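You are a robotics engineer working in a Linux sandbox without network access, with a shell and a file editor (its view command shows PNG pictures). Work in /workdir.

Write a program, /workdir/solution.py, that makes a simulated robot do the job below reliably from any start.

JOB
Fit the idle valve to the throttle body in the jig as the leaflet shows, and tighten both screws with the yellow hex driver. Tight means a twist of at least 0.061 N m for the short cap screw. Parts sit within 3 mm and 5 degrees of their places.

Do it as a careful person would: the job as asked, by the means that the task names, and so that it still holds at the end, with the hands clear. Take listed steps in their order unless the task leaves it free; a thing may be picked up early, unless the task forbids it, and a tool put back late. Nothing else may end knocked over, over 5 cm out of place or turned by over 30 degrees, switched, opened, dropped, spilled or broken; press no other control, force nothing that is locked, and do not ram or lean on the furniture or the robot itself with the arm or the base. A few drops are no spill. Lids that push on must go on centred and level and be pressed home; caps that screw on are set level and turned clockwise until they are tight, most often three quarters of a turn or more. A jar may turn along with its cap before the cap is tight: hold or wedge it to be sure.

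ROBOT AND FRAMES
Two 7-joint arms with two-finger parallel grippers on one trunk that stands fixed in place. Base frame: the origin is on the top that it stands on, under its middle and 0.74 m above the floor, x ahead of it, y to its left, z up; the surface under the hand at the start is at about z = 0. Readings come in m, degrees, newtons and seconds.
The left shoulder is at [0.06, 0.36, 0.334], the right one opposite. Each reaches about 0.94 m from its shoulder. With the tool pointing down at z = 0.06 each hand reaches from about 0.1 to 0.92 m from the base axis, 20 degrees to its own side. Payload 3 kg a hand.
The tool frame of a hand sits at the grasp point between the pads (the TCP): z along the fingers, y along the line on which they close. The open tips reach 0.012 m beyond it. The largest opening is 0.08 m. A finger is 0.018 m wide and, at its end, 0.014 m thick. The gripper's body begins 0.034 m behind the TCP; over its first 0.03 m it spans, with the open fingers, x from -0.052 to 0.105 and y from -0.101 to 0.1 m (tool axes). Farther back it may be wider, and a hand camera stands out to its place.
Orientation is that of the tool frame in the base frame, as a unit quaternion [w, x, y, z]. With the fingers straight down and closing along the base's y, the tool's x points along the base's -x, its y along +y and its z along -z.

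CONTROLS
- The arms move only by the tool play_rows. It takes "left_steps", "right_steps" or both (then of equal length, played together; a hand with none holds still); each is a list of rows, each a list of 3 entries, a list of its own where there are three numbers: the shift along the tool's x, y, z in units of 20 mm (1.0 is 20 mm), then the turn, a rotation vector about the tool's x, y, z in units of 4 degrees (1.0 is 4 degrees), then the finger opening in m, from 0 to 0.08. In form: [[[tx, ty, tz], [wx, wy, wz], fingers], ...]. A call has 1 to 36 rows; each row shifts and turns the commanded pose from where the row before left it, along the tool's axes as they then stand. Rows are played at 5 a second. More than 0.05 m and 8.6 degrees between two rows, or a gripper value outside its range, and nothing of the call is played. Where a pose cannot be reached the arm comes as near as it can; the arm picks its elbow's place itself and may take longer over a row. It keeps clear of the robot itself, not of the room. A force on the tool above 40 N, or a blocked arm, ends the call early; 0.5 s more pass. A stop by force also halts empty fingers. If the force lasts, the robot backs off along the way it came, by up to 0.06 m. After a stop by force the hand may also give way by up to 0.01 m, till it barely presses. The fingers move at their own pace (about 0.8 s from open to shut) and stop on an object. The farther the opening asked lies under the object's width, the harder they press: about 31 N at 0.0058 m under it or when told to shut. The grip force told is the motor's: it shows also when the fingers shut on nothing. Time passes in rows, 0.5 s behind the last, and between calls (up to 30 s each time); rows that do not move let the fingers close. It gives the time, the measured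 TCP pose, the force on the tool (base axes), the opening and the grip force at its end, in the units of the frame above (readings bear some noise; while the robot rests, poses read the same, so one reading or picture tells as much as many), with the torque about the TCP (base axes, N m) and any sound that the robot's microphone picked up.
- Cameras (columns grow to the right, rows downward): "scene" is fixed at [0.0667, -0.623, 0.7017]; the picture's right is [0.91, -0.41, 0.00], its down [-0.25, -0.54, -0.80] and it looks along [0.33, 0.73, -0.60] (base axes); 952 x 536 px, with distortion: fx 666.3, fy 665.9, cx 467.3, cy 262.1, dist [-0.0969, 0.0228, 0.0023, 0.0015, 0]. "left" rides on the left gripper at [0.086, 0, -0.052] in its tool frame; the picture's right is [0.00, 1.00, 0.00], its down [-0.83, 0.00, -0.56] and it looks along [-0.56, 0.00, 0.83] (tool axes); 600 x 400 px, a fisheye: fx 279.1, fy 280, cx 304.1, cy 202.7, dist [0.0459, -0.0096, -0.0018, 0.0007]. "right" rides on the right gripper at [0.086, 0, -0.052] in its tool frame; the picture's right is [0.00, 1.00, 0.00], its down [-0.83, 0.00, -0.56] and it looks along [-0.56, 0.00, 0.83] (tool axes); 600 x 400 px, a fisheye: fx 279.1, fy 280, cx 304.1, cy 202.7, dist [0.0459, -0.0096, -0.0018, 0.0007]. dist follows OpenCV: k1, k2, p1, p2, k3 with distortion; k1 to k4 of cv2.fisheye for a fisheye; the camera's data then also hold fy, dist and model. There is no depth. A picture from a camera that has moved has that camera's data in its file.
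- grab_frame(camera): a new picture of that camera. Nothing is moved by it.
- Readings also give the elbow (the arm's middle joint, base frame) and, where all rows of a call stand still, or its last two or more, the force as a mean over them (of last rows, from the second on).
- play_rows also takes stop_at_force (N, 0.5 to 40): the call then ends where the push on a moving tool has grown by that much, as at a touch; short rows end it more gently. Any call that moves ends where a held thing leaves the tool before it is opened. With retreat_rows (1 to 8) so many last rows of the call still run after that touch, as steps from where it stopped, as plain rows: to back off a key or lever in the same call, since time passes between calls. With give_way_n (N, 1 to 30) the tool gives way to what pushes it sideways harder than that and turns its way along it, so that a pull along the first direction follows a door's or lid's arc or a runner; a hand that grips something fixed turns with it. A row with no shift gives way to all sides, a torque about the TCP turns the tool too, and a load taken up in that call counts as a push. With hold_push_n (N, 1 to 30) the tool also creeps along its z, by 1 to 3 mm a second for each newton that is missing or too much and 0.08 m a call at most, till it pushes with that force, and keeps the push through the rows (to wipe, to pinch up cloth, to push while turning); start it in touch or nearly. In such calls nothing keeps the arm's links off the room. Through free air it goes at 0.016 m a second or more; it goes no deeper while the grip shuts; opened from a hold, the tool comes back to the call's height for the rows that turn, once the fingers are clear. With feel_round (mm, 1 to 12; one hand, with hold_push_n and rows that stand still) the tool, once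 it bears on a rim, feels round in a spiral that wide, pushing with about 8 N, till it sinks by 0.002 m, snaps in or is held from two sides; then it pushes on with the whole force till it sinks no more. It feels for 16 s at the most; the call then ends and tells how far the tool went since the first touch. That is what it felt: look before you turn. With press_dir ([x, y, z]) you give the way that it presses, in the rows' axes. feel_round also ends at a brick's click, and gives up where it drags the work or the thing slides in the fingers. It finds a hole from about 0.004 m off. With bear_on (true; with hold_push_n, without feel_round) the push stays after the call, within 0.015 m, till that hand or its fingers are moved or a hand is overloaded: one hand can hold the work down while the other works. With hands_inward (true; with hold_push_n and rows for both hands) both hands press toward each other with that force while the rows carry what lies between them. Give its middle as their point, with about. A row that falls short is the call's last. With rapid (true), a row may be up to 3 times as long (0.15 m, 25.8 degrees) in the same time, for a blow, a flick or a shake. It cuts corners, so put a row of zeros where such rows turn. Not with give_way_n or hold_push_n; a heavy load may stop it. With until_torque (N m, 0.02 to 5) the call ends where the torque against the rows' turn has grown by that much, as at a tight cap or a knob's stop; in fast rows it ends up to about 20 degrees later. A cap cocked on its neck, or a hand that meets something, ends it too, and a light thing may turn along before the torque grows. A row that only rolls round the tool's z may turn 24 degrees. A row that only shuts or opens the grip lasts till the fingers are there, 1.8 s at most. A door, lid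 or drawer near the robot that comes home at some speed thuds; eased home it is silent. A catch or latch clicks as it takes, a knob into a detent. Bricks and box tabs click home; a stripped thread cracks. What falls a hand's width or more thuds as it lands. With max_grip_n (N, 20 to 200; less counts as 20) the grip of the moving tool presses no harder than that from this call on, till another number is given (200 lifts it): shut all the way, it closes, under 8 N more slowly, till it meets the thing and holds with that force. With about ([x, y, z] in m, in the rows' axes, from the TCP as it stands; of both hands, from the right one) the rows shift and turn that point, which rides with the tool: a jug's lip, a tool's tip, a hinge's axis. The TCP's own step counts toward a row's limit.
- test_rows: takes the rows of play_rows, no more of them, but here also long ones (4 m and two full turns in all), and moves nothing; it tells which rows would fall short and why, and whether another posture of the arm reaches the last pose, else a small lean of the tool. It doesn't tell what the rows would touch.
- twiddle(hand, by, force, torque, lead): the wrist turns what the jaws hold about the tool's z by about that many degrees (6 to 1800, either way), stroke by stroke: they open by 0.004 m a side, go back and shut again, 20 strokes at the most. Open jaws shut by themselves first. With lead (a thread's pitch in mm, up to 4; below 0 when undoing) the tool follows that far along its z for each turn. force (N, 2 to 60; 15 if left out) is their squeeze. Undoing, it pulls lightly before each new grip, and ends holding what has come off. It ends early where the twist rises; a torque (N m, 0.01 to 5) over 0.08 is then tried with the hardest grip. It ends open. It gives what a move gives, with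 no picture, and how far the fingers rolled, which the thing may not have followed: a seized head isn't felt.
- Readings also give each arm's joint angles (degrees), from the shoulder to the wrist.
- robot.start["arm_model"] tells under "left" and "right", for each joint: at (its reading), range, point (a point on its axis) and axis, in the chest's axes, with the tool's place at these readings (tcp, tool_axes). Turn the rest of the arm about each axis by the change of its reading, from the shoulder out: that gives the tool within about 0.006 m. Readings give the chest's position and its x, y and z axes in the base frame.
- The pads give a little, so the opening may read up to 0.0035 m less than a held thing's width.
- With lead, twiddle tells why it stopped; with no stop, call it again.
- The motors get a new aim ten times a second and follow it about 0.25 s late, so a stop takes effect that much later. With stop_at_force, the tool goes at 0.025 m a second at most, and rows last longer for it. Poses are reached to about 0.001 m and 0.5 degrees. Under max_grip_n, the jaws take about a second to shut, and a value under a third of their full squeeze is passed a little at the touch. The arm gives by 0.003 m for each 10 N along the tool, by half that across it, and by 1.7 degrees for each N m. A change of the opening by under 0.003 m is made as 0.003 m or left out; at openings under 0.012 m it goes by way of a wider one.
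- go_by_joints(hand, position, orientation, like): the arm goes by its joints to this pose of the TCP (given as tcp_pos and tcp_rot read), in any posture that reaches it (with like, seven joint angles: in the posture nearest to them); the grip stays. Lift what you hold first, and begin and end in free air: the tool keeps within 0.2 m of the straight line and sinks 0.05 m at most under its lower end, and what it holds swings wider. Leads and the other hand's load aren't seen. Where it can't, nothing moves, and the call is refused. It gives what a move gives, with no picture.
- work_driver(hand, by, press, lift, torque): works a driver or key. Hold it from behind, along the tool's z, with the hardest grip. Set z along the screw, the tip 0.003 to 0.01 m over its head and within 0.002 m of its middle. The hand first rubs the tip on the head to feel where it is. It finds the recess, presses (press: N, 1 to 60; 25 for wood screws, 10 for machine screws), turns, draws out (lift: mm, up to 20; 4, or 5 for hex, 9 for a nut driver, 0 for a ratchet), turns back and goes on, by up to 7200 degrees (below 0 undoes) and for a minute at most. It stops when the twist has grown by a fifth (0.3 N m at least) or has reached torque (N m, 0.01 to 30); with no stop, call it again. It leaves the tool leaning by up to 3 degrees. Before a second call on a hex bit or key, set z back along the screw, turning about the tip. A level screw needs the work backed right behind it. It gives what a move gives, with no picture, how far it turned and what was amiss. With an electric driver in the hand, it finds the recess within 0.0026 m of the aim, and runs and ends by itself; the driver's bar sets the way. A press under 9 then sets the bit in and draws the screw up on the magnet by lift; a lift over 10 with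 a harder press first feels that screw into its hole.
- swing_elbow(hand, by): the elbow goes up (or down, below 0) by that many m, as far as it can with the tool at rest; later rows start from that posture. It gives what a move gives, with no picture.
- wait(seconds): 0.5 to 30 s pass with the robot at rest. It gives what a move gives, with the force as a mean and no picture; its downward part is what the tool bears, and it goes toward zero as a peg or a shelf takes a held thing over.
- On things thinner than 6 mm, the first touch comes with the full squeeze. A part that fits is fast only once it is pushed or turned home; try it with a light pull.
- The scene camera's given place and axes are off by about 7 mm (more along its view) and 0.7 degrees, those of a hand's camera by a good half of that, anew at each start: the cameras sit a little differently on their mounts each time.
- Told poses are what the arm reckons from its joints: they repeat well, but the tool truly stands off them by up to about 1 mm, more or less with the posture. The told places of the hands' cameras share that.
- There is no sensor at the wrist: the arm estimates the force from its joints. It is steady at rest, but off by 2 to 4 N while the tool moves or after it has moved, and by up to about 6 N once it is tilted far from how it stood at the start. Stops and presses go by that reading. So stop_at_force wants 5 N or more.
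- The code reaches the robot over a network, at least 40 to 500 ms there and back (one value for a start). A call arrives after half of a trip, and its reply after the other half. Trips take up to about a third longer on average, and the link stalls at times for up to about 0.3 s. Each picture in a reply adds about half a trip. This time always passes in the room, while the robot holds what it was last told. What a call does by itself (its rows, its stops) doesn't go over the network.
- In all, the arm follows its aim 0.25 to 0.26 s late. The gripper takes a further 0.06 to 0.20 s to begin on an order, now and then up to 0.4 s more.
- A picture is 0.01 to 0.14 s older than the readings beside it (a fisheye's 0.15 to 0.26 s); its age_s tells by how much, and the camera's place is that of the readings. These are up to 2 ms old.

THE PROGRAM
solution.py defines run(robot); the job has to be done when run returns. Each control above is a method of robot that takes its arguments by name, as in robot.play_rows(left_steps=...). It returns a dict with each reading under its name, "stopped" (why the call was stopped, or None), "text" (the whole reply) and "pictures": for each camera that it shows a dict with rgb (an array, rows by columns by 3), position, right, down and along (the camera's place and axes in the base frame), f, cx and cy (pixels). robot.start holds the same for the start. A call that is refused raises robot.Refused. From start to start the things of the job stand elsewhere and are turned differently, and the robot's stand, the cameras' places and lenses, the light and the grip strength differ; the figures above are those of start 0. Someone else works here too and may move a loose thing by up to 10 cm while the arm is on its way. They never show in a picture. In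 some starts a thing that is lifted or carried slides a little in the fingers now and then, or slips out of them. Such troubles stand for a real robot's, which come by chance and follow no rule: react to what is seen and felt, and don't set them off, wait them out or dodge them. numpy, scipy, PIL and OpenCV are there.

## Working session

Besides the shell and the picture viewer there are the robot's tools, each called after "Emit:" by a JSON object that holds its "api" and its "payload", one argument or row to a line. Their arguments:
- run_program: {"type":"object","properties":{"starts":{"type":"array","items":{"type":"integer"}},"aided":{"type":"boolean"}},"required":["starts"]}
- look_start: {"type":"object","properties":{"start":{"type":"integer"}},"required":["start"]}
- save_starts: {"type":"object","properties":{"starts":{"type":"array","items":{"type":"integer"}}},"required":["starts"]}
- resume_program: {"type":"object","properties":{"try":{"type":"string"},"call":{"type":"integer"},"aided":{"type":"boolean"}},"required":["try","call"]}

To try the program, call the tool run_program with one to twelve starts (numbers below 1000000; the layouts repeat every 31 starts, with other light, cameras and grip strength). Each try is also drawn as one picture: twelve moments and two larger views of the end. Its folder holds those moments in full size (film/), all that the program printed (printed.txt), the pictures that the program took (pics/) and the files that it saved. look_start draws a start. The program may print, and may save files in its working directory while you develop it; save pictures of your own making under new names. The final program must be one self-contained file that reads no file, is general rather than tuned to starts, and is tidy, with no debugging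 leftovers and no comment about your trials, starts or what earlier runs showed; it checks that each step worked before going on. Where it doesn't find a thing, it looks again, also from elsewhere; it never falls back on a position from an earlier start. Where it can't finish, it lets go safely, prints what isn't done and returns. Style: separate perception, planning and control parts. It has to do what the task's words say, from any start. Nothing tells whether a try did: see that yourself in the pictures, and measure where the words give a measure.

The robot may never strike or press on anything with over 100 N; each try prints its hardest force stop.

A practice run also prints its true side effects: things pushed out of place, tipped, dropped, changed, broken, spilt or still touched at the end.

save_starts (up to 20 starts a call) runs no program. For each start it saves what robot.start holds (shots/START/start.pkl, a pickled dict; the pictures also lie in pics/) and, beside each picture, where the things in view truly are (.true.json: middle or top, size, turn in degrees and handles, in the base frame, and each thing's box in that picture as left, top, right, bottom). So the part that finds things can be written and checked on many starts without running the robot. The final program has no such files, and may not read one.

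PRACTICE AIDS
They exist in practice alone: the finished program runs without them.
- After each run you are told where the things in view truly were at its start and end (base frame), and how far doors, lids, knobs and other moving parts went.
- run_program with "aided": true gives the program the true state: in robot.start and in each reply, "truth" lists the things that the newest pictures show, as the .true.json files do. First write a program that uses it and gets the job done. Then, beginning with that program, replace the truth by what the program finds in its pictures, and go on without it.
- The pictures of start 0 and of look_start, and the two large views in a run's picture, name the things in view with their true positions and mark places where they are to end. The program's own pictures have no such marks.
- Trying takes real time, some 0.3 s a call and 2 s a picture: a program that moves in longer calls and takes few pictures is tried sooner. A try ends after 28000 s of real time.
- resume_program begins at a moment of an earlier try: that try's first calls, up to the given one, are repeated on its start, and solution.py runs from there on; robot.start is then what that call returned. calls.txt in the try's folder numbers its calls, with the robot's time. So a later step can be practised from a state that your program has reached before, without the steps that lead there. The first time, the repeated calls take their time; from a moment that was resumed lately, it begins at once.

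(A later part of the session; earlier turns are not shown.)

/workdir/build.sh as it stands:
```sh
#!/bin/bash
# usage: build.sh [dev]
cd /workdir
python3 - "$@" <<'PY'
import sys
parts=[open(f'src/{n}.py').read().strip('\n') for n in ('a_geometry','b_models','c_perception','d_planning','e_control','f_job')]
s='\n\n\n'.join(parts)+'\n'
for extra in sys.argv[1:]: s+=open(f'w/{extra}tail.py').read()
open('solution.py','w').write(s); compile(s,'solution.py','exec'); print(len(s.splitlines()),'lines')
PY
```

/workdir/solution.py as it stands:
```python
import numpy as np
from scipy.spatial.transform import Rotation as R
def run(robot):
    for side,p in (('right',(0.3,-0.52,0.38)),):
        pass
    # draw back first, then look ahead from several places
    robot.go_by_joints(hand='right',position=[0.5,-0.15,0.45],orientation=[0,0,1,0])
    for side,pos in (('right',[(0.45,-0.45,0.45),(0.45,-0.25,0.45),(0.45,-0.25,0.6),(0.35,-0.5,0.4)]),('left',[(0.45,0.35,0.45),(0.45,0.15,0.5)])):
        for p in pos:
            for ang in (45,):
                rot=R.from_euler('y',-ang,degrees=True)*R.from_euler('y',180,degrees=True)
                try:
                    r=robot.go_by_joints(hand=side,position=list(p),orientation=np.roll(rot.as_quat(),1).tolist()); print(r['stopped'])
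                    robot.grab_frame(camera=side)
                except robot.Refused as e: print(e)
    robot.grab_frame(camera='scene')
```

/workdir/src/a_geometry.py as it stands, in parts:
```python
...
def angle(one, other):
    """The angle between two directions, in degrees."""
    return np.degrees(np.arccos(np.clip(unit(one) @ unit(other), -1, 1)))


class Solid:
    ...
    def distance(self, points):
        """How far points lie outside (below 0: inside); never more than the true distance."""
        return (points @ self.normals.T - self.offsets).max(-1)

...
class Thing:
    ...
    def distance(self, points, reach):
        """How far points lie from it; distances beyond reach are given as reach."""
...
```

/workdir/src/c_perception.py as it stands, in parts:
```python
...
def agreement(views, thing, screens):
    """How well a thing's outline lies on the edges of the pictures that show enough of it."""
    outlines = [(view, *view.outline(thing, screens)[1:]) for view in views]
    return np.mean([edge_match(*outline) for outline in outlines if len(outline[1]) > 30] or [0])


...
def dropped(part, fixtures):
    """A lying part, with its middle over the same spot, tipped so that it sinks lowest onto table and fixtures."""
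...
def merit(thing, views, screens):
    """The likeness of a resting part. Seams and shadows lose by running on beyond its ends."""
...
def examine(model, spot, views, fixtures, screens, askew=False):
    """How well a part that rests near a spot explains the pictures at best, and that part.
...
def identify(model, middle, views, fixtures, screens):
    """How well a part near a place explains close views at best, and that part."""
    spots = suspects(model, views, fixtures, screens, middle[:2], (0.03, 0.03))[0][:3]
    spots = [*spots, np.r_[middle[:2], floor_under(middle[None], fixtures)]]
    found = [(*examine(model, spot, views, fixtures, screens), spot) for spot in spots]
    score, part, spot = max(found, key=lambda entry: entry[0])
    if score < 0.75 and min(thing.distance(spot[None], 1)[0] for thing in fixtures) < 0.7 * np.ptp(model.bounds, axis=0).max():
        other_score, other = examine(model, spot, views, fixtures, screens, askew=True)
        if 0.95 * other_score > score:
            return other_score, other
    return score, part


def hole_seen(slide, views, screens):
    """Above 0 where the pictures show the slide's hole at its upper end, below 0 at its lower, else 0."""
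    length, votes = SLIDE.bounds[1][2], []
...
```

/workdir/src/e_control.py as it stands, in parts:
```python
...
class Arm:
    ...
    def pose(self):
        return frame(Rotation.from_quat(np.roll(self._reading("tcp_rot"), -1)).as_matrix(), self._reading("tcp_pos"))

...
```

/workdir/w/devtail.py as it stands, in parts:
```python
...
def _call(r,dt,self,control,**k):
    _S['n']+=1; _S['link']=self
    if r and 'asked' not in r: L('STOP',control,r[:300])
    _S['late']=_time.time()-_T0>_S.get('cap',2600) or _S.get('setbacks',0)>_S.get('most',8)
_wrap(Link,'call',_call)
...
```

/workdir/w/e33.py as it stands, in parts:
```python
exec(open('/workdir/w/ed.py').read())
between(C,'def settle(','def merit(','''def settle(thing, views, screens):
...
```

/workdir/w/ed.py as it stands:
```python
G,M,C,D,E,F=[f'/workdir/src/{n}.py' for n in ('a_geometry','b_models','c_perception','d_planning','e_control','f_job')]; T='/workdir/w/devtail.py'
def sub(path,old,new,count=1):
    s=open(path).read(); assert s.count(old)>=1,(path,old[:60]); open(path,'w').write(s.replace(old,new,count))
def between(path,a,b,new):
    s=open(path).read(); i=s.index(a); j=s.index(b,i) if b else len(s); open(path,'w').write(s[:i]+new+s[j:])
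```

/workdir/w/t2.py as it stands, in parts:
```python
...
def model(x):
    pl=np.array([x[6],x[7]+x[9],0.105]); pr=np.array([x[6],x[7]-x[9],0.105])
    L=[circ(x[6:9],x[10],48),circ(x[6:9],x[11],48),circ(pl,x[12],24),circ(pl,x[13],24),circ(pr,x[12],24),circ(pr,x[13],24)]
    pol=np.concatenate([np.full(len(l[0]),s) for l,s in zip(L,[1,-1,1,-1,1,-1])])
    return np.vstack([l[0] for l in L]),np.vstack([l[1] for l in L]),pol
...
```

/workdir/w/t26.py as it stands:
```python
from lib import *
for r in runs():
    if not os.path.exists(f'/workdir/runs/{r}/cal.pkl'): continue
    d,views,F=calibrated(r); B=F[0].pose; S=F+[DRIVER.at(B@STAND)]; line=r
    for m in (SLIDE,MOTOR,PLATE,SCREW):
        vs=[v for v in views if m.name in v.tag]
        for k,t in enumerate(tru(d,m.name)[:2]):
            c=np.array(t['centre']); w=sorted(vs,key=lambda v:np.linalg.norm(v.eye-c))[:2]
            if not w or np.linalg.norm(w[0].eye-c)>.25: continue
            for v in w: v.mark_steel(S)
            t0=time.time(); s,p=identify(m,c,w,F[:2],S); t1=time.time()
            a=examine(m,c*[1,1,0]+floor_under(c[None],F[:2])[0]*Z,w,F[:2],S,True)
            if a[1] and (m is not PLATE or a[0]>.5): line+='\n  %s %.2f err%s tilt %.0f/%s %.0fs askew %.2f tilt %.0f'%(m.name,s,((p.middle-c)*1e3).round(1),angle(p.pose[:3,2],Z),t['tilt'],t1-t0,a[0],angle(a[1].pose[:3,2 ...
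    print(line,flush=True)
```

View /workdir/w/a.jpg

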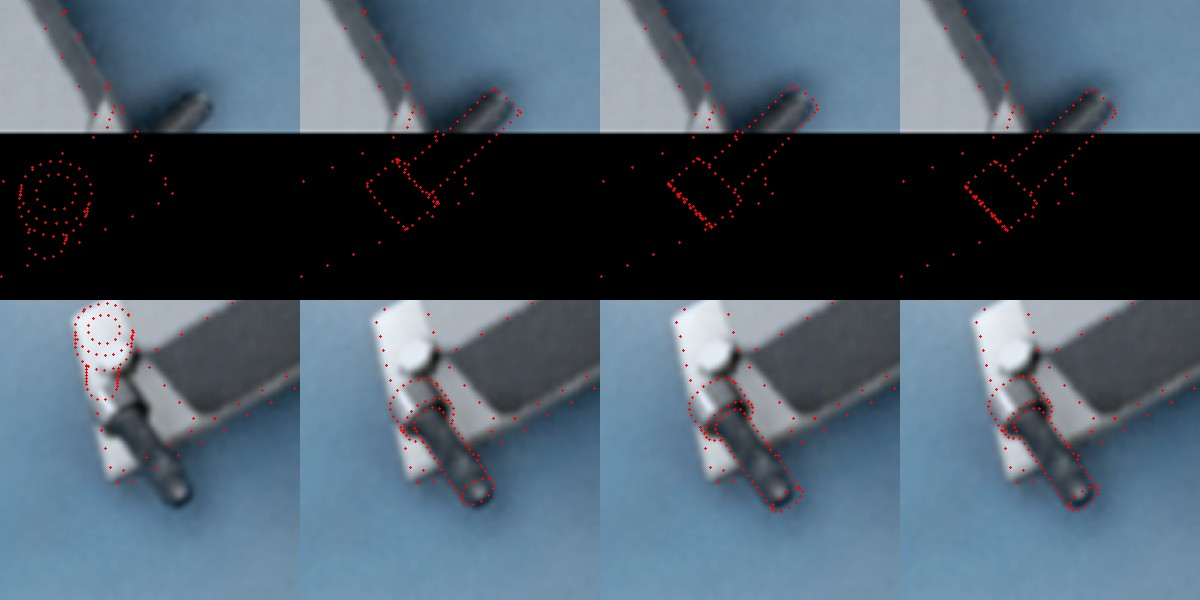

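```bash
cd /workdir/w; cat > e34.py <<'E'
exec(open('/workdir/w/ed.py').read())
sub(C,'''    if score < 0.75 and min(thing.distance(spot[None], 1)[0] for thing in fixtures) < 0.7 * np.ptp(model.bounds, axis=0).max():
        other_score, other = examine(model, spot, views, fixtures, screens, askew=True)
        if 0.95 * other_score > score:
            return other_score, other
    return score, part
''','''    if score < 0.75 and min(thing.distance(spot[None], 1)[0] for thing in fixtures) < 0.7 * np.ptp(model.bounds, axis=0).max():
        other_score, other = examine(model, spot, views, fixtures, screens, askew=True)
        if 0.9 * other_score > score and sum(agreement([view], other, screens) > 0.25 for view in views) > 1:
            return other_score, other
        tipped = dropped(part, fixtures) if abs(part.pose[2, 2]) < 0.5 else part
        if angle(tipped.pose[:3, 2], part.pose[:3, 2]) > 7 and merit(tipped, views, screens) > 0.7 * score:
            return score, tipped
    return score, part
''')
E
python3 e34.py; sed -i 's/w=sorted(vs,key=lambda v:np.linalg.norm(v.eye-c))\[:2\]/w=sorted(vs,key=lambda v:np.linalg.norm(v.project(c)-v.centre+[0,50])+300*np.linalg.norm(v.eye-c))[:2]/; s/if a\[1\] and (m is not PLATE or a\[0\]>.5): line/if m is SCREW: line/; s/angle(a\[1\].pose\[:3,2\],Z))/a[1] and angle(a[1].pose[:3,2],Z) or 0)/; s/for m in (SLIDE,MOTOR,PLATE,SCREW)/for m in (SCREW,)/' t26.py; python3 t26.py
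```

```text
024_start24
  screw 0.29 err[0.8 0.7 1.1] tilt 80/84 5s askew 0.00 tilt 0
  screw 0.49 err[-0.7 -0.1  0. ] tilt 85/84 1s askew 0.00 tilt 0
024_start5
  screw 0.54 err[0.2 0.1 0.1] tilt 86/84 1s askew 0.00 tilt 0
  screw 0.47 err[0.5 0.6 0.6] tilt 83/84 2s askew 0.00 tilt 0
025_start1
  screw 0.49 err[0.8 0.3 0.7] tilt 83/84 1s askew 0.00 tilt 0
  screw 0.55 err[0.  0.3 0.3] tilt 84/84 1s askew 0.00 tilt 0
025_start11
  screw 0.51 err[-0.5 -0.9  0.4] tilt 83/84 1s askew 0.00 tilt 0
  screw 0.11 err[-0.9  0.2  0.3] tilt 85/84 1s askew 0.00 tilt 0
025_start19
  screw 0.48 err[-0.6  0.4  0.2] tilt 85/84 1s askew 0.00 tilt 0
  screw 0.31 err[ 0.5 -0.   0.1] tilt 88/90 9s askew 0.30 tilt 90
025_start2
  screw 0.44 err[ 0.4 -0.2  0.1] tilt 84/84 1s askew 0.00 tilt 0
  screw 0.37 err[ 0.2 -0.4 -0.2] tilt 88/84 4s askew 0.02 tilt 89
025_start21
  screw 0.49 err[0.3 0.4 0. ] tilt 86/84 1s askew 0.00 tilt 0
  screw 0.49 err[0.1 1.1 0.2] tilt 85/84 2s askew 0.00 tilt 0
025_start25
  screw 0.45 err[ 0.9 -0.2  0.3] tilt 83/84 3s askew 0.00 tilt 0
  screw 0.31 err[0.6 0.2 0.4] tilt 85/84 8s askew 0.15 tilt 84
025_start26
  screw 0.44 err[-0.1 -0.8  0.8] tilt 83/84 2s askew 0.00 tilt 0
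  screw 0.24 err[ 0.1 -1.1 -0.1] tilt 85/84 5s askew 0.00 tilt 0
025_start28
  screw 0.42 err[0.3 1.1 0.9] tilt 83/84 2s askew 0.00 tilt 0
  screw 0.43 err[-0.2 -0.5 -0.6] tilt 88/84 3s askew 0.00 tilt 0
025_start3
  screw 0.47 err[1.3 1.  0.4] tilt 84/84 2s askew 0.00 tilt 0
  screw 0.38 err[0.9 1.5 0.1] tilt 82/84 1s askew 0.00 tilt 0
025_start8
  screw 0.28 err[-0.1 -0.2  1.6] tilt 79/73 11s askew 0.29 tilt 72
  screw 0.52 err[-0.5  1.3  0.5] tilt 83/84 7s askew 0.12 tilt 83
```

```bash
cd /workdir; sed -i "s/_S.get('most',8)/_S.get('most',10)/" w/devtail.py; ./build.sh dev; python3 -m pyflakes solution.py 2>/dev/null | head
```

```text
2349 lines
```

Emit:
{"api": "run_program", "payload": {
  "starts": [32,36,39,48]
}}

```text
start 32: the program ran to its end; ended at 1039 s after 506 calls; force stops 0; side effects: none; picture: runs/033_start32/film.png
truly, at the start (base frame, m): valve slide middle [0.158, 0.021, 0.012], turned 80.0 degrees; stepper motor middle [0.182, 0.089, 0.03], turned -132.0 degrees; retaining plate middle [0.24, 0.175, 0.016], turned -90.0 degrees; short cap screw middle [0.321, -0.167, 0.003], turned 137.0 degrees; short cap screw middle [0.141, -0.103, 0.003], turned 91.0 degrees; small hex driver middle [0.35, -0.285, 0.08], turned -90.0 degrees; idle valve leaflet middle [0.566, -0.028, 0.133], turned -92.0 degrees
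truly, at the end (base frame, m): stepper motor middle [0.31, -0.025, 0.117], turned -134.0 degrees; retaining plate middle [0.31, -0.025, 0.107], turned -90.0 degrees; short cap screw middle [0.31, -0.049, 0.104], turned -160.0 degrees; small hex driver middle [0.348, -0.285, 0.08], turned -90.0 degrees
Setback with the slide: the slide is no longer there
Looking for the slide again.
Moving the screw to the open table first.
steps 7 calls 506 pics 88 t 1039 real 1161

start 36: the program ran to its end; ended at 679 s after 243 calls; force stops 0; side effects: none; picture: runs/033_start36/film.png
truly, at the start (base frame, m): valve slide middle [0.277, -0.011, 0.024], turned 70.0 degrees; stepper motor middle [0.234, 0.062, 0.013], turned 125.0 degrees; retaining plate middle [0.175, 0.122, 0.016], turned -121.0 degrees; short cap screw middle [0.14, -0.175, 0.003], turned -57.0 degrees; short cap screw middle [0.25, -0.246, 0.003], turned -20.0 degrees; small hex driver middle [0.3, -0.335, 0.08], turned -90.0 degrees; idle valve leaflet middle [0.486, -0.128, 0.133], turned -99.0 degrees
truly, at the end (base frame, m): valve slide middle [0.474, 0.223, 0.012], turned 151.0 degrees; stepper motor middle [0.234, 0.062, 0.013], turned 125.0 degrees; retaining plate middle [0.175, 0.122, 0.016], turned -121.0 degrees; short cap screw middle [0.14, -0.175, 0.003], turned -57.0 degrees; short cap screw middle [0.25, -0.246, 0.003], turned -20.0 degrees; small hex driver middle [0.3, -0.335, 0.08], turned -90.0 degrees
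Setback with the slide: it slipped out of the fingers
Looking for the slide again.
Setback with the slide: no hand gets at it
Looking for the slide again.
Setback with the slide: no hand gets at it
Looking for the slide again.
Setback with the slide: no hand gets at it
Looking for the slide again.
Moving the slide to the open table first.
Setback with the slide: no hand gets at it
Looking for the slide again.
Setback with the slide: no hand gets at it
DEV CAP
steps 1 calls 243 pics 84 t 679 real 843

start 39: the program ran to its end; ended at 1308 s after 579 calls; force stops 0; side effects: none; picture: runs/033_start39/film.png
truly, at the start (base frame, m): valve slide middle [0.435, 0.154, 0.012], turned -145.0 degrees; stepper motor middle [0.152, 0.007, 0.03], turned 122.0 degrees; retaining plate middle [0.29, 0.225, 0.016], turned -90.0 degrees; short cap screw middle [0.311, -0.219, 0.005], turned 48.0 degrees; short cap screw middle [0.322, -0.139, 0.003], turned -177.0 degrees; idle valve leaflet middle [0.661, -0.025, 0.133], turned -89.0 degrees; small hex driver middle [0.4, -0.235, 0.08], turned -90.0 degrees
truly, at the end (base frame, m): stepper motor middle [0.36, 0.025, 0.117], turned 110.0 degrees; retaining plate middle [0.36, 0.025, 0.107], turned -90.0 degrees; short cap screw middle [0.311, -0.219, 0.005], turned 48.0 degrees; small hex driver middle [0.399, -0.236, 0.08], turned -90.0 degrees; idle valve leaflet middle [0.661, -0.025, 0.133], turned -89.0 degrees
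Moving the screw to the open table first.
Moving the screw to the open table first.
Setback with the screw: there is no free way for the right arm
Moving the screw to the open table first.
Setback with the screw: there is no free way for the right arm
Moving the screw to the open table first.
Setback with the screw: there is no free way for the right arm
Moving the screw to the open table first.
Setback with the screw: there is no free way for the right arm
Moving the screw to the open table first.
Setback with the screw: there is no free way for the right arm
Moving the screw to the open table first.
Setback with the screw: there is no free way for the right arm
Setback with the screw: no hand gets at it
Looking for the screw again.
Moving the screw to the open table first.
Setback with the screw: the fingers closed to 0.0 mm
Moving the screw to the open table first.
Setback with the screw: the fingers closed to 0.0 mm
Moving the screw to the open table first.
Setback with the screw: the fingers closed to 0.0 mm
DEV CAP
steps 4 calls 550 pics 82 t 1308 real 1222

start 48: the program ran to its end; ended at 722 s after 274 calls; force stops 1, the hardest at 40 N; side effects: none; picture: runs/033_start48/film.png
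truly, at the start (base frame, m): valve slide middle [0.233, 0.246, 0.012], turned 86.0 degrees; stepper motor middle [0.112, -0.09, 0.03], turned 46.0 degrees; retaining plate middle [0.24, 0.175, 0.016], turned -90.0 degrees; short cap screw middle [0.386, -0.056, 0.003], turned 110.0 degrees; short cap screw middle [0.358, -0.163, 0.003], turned 101.0 degrees; idle valve leaflet middle [0.567, 0.062, 0.133], turned -102.0 degrees; small hex driver middle [0.35, -0.285, 0.08], turned -90.0 degrees
truly, at the end (base frame, m): valve slide middle [0.31, -0.025, 0.082], turned 120.0 degrees; stepper motor middle [0.057, -0.078, 0.013], turned 82.0 degrees; retaining plate middle [0.24, 0.175, 0.016], turned -90.0 degrees; short cap screw middle [0.386, -0.056, 0.003], turned 110.0 degrees; short cap screw middle [0.358, -0.163, 0.003], turned 101.0 degrees; small hex driver middle [0.35, -0.285, 0.08], turned -90.0 degrees; idle valve leaflet middle [0.567, 0.062, 0.133], turned -102.0 degrees
Setback with the slide: stopped in row 1 (left hand): the force on the tool passed its limit at 40 N (the read
Looking for the slide again.
Setback with the slide: it slipped out of the fingers
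Looking for the slide again.
Moving the slide to the open table first.
Setback with the slide: it slipped out of the fingers
Looking for the slide again.
Setback with the motor: it slipped out of the fingers
Looking for the motor again.
Setback with the motor: no hand gets at it
Looking for the motor again.
Setback with the motor: no hand gets at it
DEV CAP
steps 2 calls 274 pics 81 t 722 real 780
```

```bash
cd /workdir; cat > w/lg.sh <<'E'
#!/bin/bash
grep -v "examine\|  move\|  feel\|  grip\|travel\|hole \|  roll\|entered\|footprint\|agreement\|  raised" /workdir/runs/$1/log.txt | cut -c1-${2:-190}
E
chmod +x w/lg.sh; w/lg.sh 033_start36; echo; w/lg.sh 033_start48
```

```text
[c41 t70 r149] stock [('plate', [175.0, 123.0, 16.0]), ('motor', [234.0, 62.0, 14.0]), ('slide', [277.0, -11.0, 24.0]), ('screw', [140.0, -174.0, 4.0]), ('screw', [250.0, -245.0, 4.0])] 83s
[c41 t70 r149] bench [260.07 -74.36   0.08  -0.     0.     0.05] mounts [array([-4.04,  0.57, -2.29,  0.28, -0.04, -0.15]), array([ 1.83, -1.  , -3.18, -0.36,  0.17,  0.25])] leaflet [ 394.1
[c41 t70 r149] PRINT Done: finding the jig.
[c45 t106 r176] LOGERR      ~~~~~^^^^^^^^^^^^^^^^^^^^^^^^^^
  File "solution.py", line 2316, in _exam
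                                                          ^^^^^^^^^^^
AttributeError: 'NoneType' object has no attribute 'middle'

[c45 t106 r176] inspect slide [17.52 62.15 12.85] ax[ 0.3  0.9 57.3] x-0 27s
[c45 t106 r182] plan slide ('right', 'cost 4.5', 'open 28', 'grip', array([-13.59,   0.  ,  22.01]), 'lean -28', 'tilt 29', 'pickcost 2.8') 6s
[c49 t126 r193] last look [-0.62  0.76 -0.  ] like 0.64
[c55 t136 r200] STOP play_rows stopped in row 6 (right hand): the held thing left the tool; the commanded pose is now the measured one
[c55 t136 r200] PRINT Setback with the slide: it slipped out of the fingers
[c59 t142 r203] PRINT Looking for the slide again.
[c81 t173 r275] stock [('plate', [175.0, 122.0, 16.0]), ('motor', [234.0, 62.0, 14.0]), ('slide', [279.0, -25.0, 19.0]), ('screw', [140.0, -174.0, 4.0]), ('screw', [-67.0, -301.0, 3.0])] 44s
[c85 t209 r299] LOGERR      ~~~~~^^^^^^^^^^^^^^^^^^^^^^^^^^
  File "solution.py", line 2316, in _exam
                                                          ^^^^^^^^^^^
AttributeError: 'NoneType' object has no attribute 'middle'

[c87 t219 r307] inspect slide [29.46 53.46 19.42] ax[-51.9 -24.2   0.4] x115 32s
[c87 t219 r307] plan slide None 0s
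[c87 t219 r325] PRINT Setback with the slide: no hand gets at it
[c90 t243 r337] PRINT Looking for the slide again.
[c113 t275 r402] stock [('plate', [175.0, 123.0, 16.0]), ('motor', [234.0, 62.0, 14.0]), ('slide', [279.0, -25.0, 19.0]), ('screw', [140.0, -174.0, 4.0]), ('screw', [-67.0, -302.0, 3.0])] 35
[c118 t312 r429] LOGERR      ~~~~~^^^^^^^^^^^^^^^^^^^^^^^^^^
  File "solution.py", line 2316, in _exam
                                                          ^^^^^^^^^^^
AttributeError: 'NoneType' object has no attribute 'middle'

[c120 t322 r436] inspect slide [28.94 53.48 18.49] ax[-53.3 -20.9   2.5] x111 34s
[c120 t322 r437] plan slide None 1s
[c120 t322 r455] PRINT Setback with the slide: no hand gets at it
[c123 t345 r467] PRINT Looking for the slide again.
[c145 t378 r530] stock [('plate', [175.0, 123.0, 15.0]), ('motor', [234.0, 62.0, 14.0]), ('slide', [278.0, -25.0, 19.0]), ('screw', [140.0, -174.0, 4.0]), ('screw', [-70.0, -302.0, 3.0])] 34
[c150 t414 r558] LOGERR      ~~~~~^^^^^^^^^^^^^^^^^^^^^^^^^^
  File "solution.py", line 2316, in _exam
                                                          ^^^^^^^^^^^
AttributeError: 'NoneType' object has no attribute 'middle'

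[c152 t424 r565] inspect slide [29.5  53.34 20.54] ax[-52.  -24.1  -1.6] x115 34s
[c152 t424 r565] plan slide None 0s
[c152 t424 r582] PRINT Setback with the slide: no hand gets at it
[c155 t448 r594] PRINT Looking for the slide again.
[c177 t481 r662] stock [('plate', [175.0, 123.0, 16.0]), ('motor', [234.0, 62.0, 14.0]), ('slide', [278.0, -25.0, 20.0]), ('screw', [140.0, -174.0, 4.0]), ('screw', [-65.0, -300.0, 3.0])] 35
[c182 t518 r687] LOGERR      ~~~~~^^^^^^^^^^^^^^^^^^^^^^^^^^
  File "solution.py", line 2316, in _exam
                                                          ^^^^^^^^^^^
AttributeError: 'NoneType' object has no attribute 'middle'

[c184 t528 r694] inspect slide [29.6  53.45 20.27] ax[-52.1 -23.7  -1.2] x114 32s
[c184 t528 r694] plan slide None 0s
[c184 t528 r713] PRINT Moving the slide to the open table first.
[c184 t528 r713] plan slide ('right', 'cost 12.2', 'open 59', 'grip', array([2.02, 9.37, 6.94]), 'lean 119', 'tilt 27', 'pickcost 12.2') 19s
[c188 t553 r726] last look [ 0.01  0.5  -0.  ] like 0.47
[c194 t564 r733] seat [203.31 300.34   9.13] ax[57.  -5.5 -1.2] x-96 cost 2.9 0s
[c210 t597 r759] inspect slide [213.62 297.6   23.22] ax[  0.1  -0.5 -57.3] x0 12s
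[c210 t597 r760] plan slide None 0s
[c210 t597 r760] plan slide None 0s
[c210 t597 r760] PRINT Setback with the slide: no hand gets at it
[c212 t602 r762] PRINT Looking for the slide again.
[c235 t634 r819] stock [('plate', [175.0, 123.0, 15.0]), ('motor', [234.0, 62.0, 14.0]), ('slide', [474.0, 223.0, 12.0]), ('screw', [140.0, -174.0, 4.0]), ('screw', [-66.0, -300.0, 3.0])] 29
[c242 t676 r841] inspect slide [213.58 297.46  23.79] ax[  0.   -0.4 -57.3] x1 22s
[c242 t676 r842] plan slide None 0s
[c242 t676 r842] plan slide None 0s
[c242 t676 r842] PRINT Setback with the slide: no hand gets at it
[c243 t679 r843] END NoneType: None


[c43 t88 r150] stock [('plate', [240.0, 176.0, 15.0]), ('motor', [112.0, -90.0, 30.0]), ('slide', [233.0, 247.0, 12.0]), ('screw', [358.0, -163.0, 3.0]), ('screw', [386.0, -55.0, 3.0])] 75s
[c43 t88 r150] bench [310.08 -24.58  -0.1   -0.     0.     0.07] mounts [array([-1.  ,  0.43, -2.94, -0.02,  0.33, -0.14]), array([ 1.03, -2.07, -3.09, -0.16, -0.4 , -0.03])] leaflet [475.41
[c43 t88 r150] PRINT Done: finding the jig.
[c53 t136 r178] inspect slide [-77.44 270.87   0.87] ax[ 0.5 -0.1 57.3] x-2 28s
[c53 t136 r183] plan slide ('left', 'cost 3.8', 'open 28', 'grip', array([-16.46,   0.  ,  20.34]), 'lean -42', 'tilt 42', 'pickcost 2.0') 5s
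[c57 t151 r191] last look [ 0.72  0.38 -0.  ] like 0.87
[c61 t158 r195] STOP play_rows stopped in row 1 (left hand): the force on the tool passed its limit at 40 N (the readings are from after the stop); the commanded pose is now the measured one
[c62 t161 r198] PRINT Setback with the slide: stopped in row 1 (left hand): the force on the tool passed its limit at 40 N (the readings are from after the stop); the commanded pose is now t
[c71 t175 r217] inspect slide None 13s
[c71 t175 r217] PRINT Looking for the slide again.
[c75 t184 r224] STOP go_by_joints stopped (left hand): the held thing left the tool; the commanded pose is now the measured one
[c75 t184 r224] PRINT Setback with the slide: it slipped out of the fingers
[c76 t186 r226] PRINT Looking for the slide again.
[c100 t230 r296] stock [('plate', [240.0, 175.0, 15.0]), ('motor', [112.0, -90.0, 30.0]), ('slide', [477.0, 178.0, 7.0]), ('screw', [358.0, -163.0, 4.0]), ('screw', [387.0, -56.0, 4.0])] 33s
[c113 t289 r331] inspect slide [157.06 210.63   8.43] ax[ 41.  -39.9   3.6] x46 35s
[c113 t289 r331] plan slide None 0s
[c113 t289 r343] PRINT Moving the slide to the open table first.
[c113 t289 r343] plan slide ('left', 'cost 1.2', 'open 33', 'grip', array([10.52,  6.13,  4.82]), 'lean 92', 'tilt 5', 'pickcost 1.2') 11s
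[c117 t308 r354] last look [ 0.77  0.45 -0.  ] like 0.62
[c123 t320 r364] seat [171.91 452.67   8.78] ax[ 41.  -39.9   3.6] x46 cost 1.9 0s
[c125 t327 r372] STOP play_rows stopped in row 15 (left hand): the held thing left the tool; the commanded pose is now the measured one
[c126 t329 r373] PRINT Setback with the slide: it slipped out of the fingers
[c128 t333 r375] PRINT Looking for the slide again.
[c150 t373 r440] stock [('plate', [240.0, 175.0, 15.0]), ('motor', [112.0, -91.0, 30.0]), ('slide', [504.0, 424.0, 8.0]), ('screw', [358.0, -163.0, 4.0]), ('screw', [386.0, -56.0, 4.0])] 31s
[c159 t420 r466] inspect slide [182.25 447.3    7.74] ax[57.3  1.8  1.1] x-88 26s
[c159 t420 r467] plan slide ('left', 'cost 4.9', 'open 28', 'grip', array([19.68,  0.  , 15.07]), 'lean 70', 'tilt 19', 'pickcost 1.2') 1s
[c163 t431 r474] last look [ 1.09  0.76 -0.  ] like 0.74
[c169 t443 r483] seat [-0. -0. 70.] ax[-0.  -0.  57.3] x-135 cost 3.4 0s
[c180 t463 r511] held slide like 0.48 views 2 at [ -0.54  -0.01 114.04] ax[ 0.7  0.5 57.3] x-135 change [ 0.22 -0.76  0.89 -0.06 -0.76  0.08] 1.3s
[c193 t491 r534] PRINT Done: fitting the slide.
[c198 t500 r544] inspect motor [-197.65  -65.03    0.51] ax[ 0.   0.1 57.3] x-0 9s
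[c198 t500 r556] plan motor ('right', 'cost 3.2', 'open 31', 'grip', array([-38.06,   0.  ,  45.33]), 'lean -42', 'tilt 42', 'pickcost 2.0') 12s
[c202 t520 r566] last look [-0.15  0.19  0.  ] like 0.75
[c208 t533 r575] STOP play_rows stopped in row 7 (right hand): the held thing left the tool; the commanded pose is now the measured one
[c208 t533 r575] PRINT Setback with the motor: it slipped out of the fingers
[c210 t537 r577] PRINT Looking for the motor again.
[c234 t579 r648] stock [('plate', [240.0, 175.0, 15.0]), ('motor', [57.0, -78.0, 14.0]), ('screw', [358.0, -163.0, 4.0]), ('screw', [387.0, -56.0, 4.0])] 32s
[c239 t613 r667] inspect motor [-223.74  -58.67   18.7 ] ax[-55.5  11.3  -8.5] x-101 19s
[c239 t613 r668] plan motor None 1s
[c239 t613 r677] PRINT Setback with the motor: no hand gets at it
[c243 t633 r687] PRINT Looking for the motor again.
[c268 t678 r747] stock [('plate', [240.0, 175.0, 15.0]), ('motor', [57.0, -78.0, 14.0]), ('screw', [358.0, -163.0, 3.0]), ('screw', [386.0, -56.0, 4.0])] 24s
[c273 t709 r765] inspect motor [-223.87  -58.91   18.6 ] ax[-55.5  11.6  -8.4] x-102 18s
[c273 t709 r766] plan motor None 1s
[c273 t709 r774] PRINT Setback with the motor: no hand gets at it
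[c274 t722 r780] END NoneType: None
```

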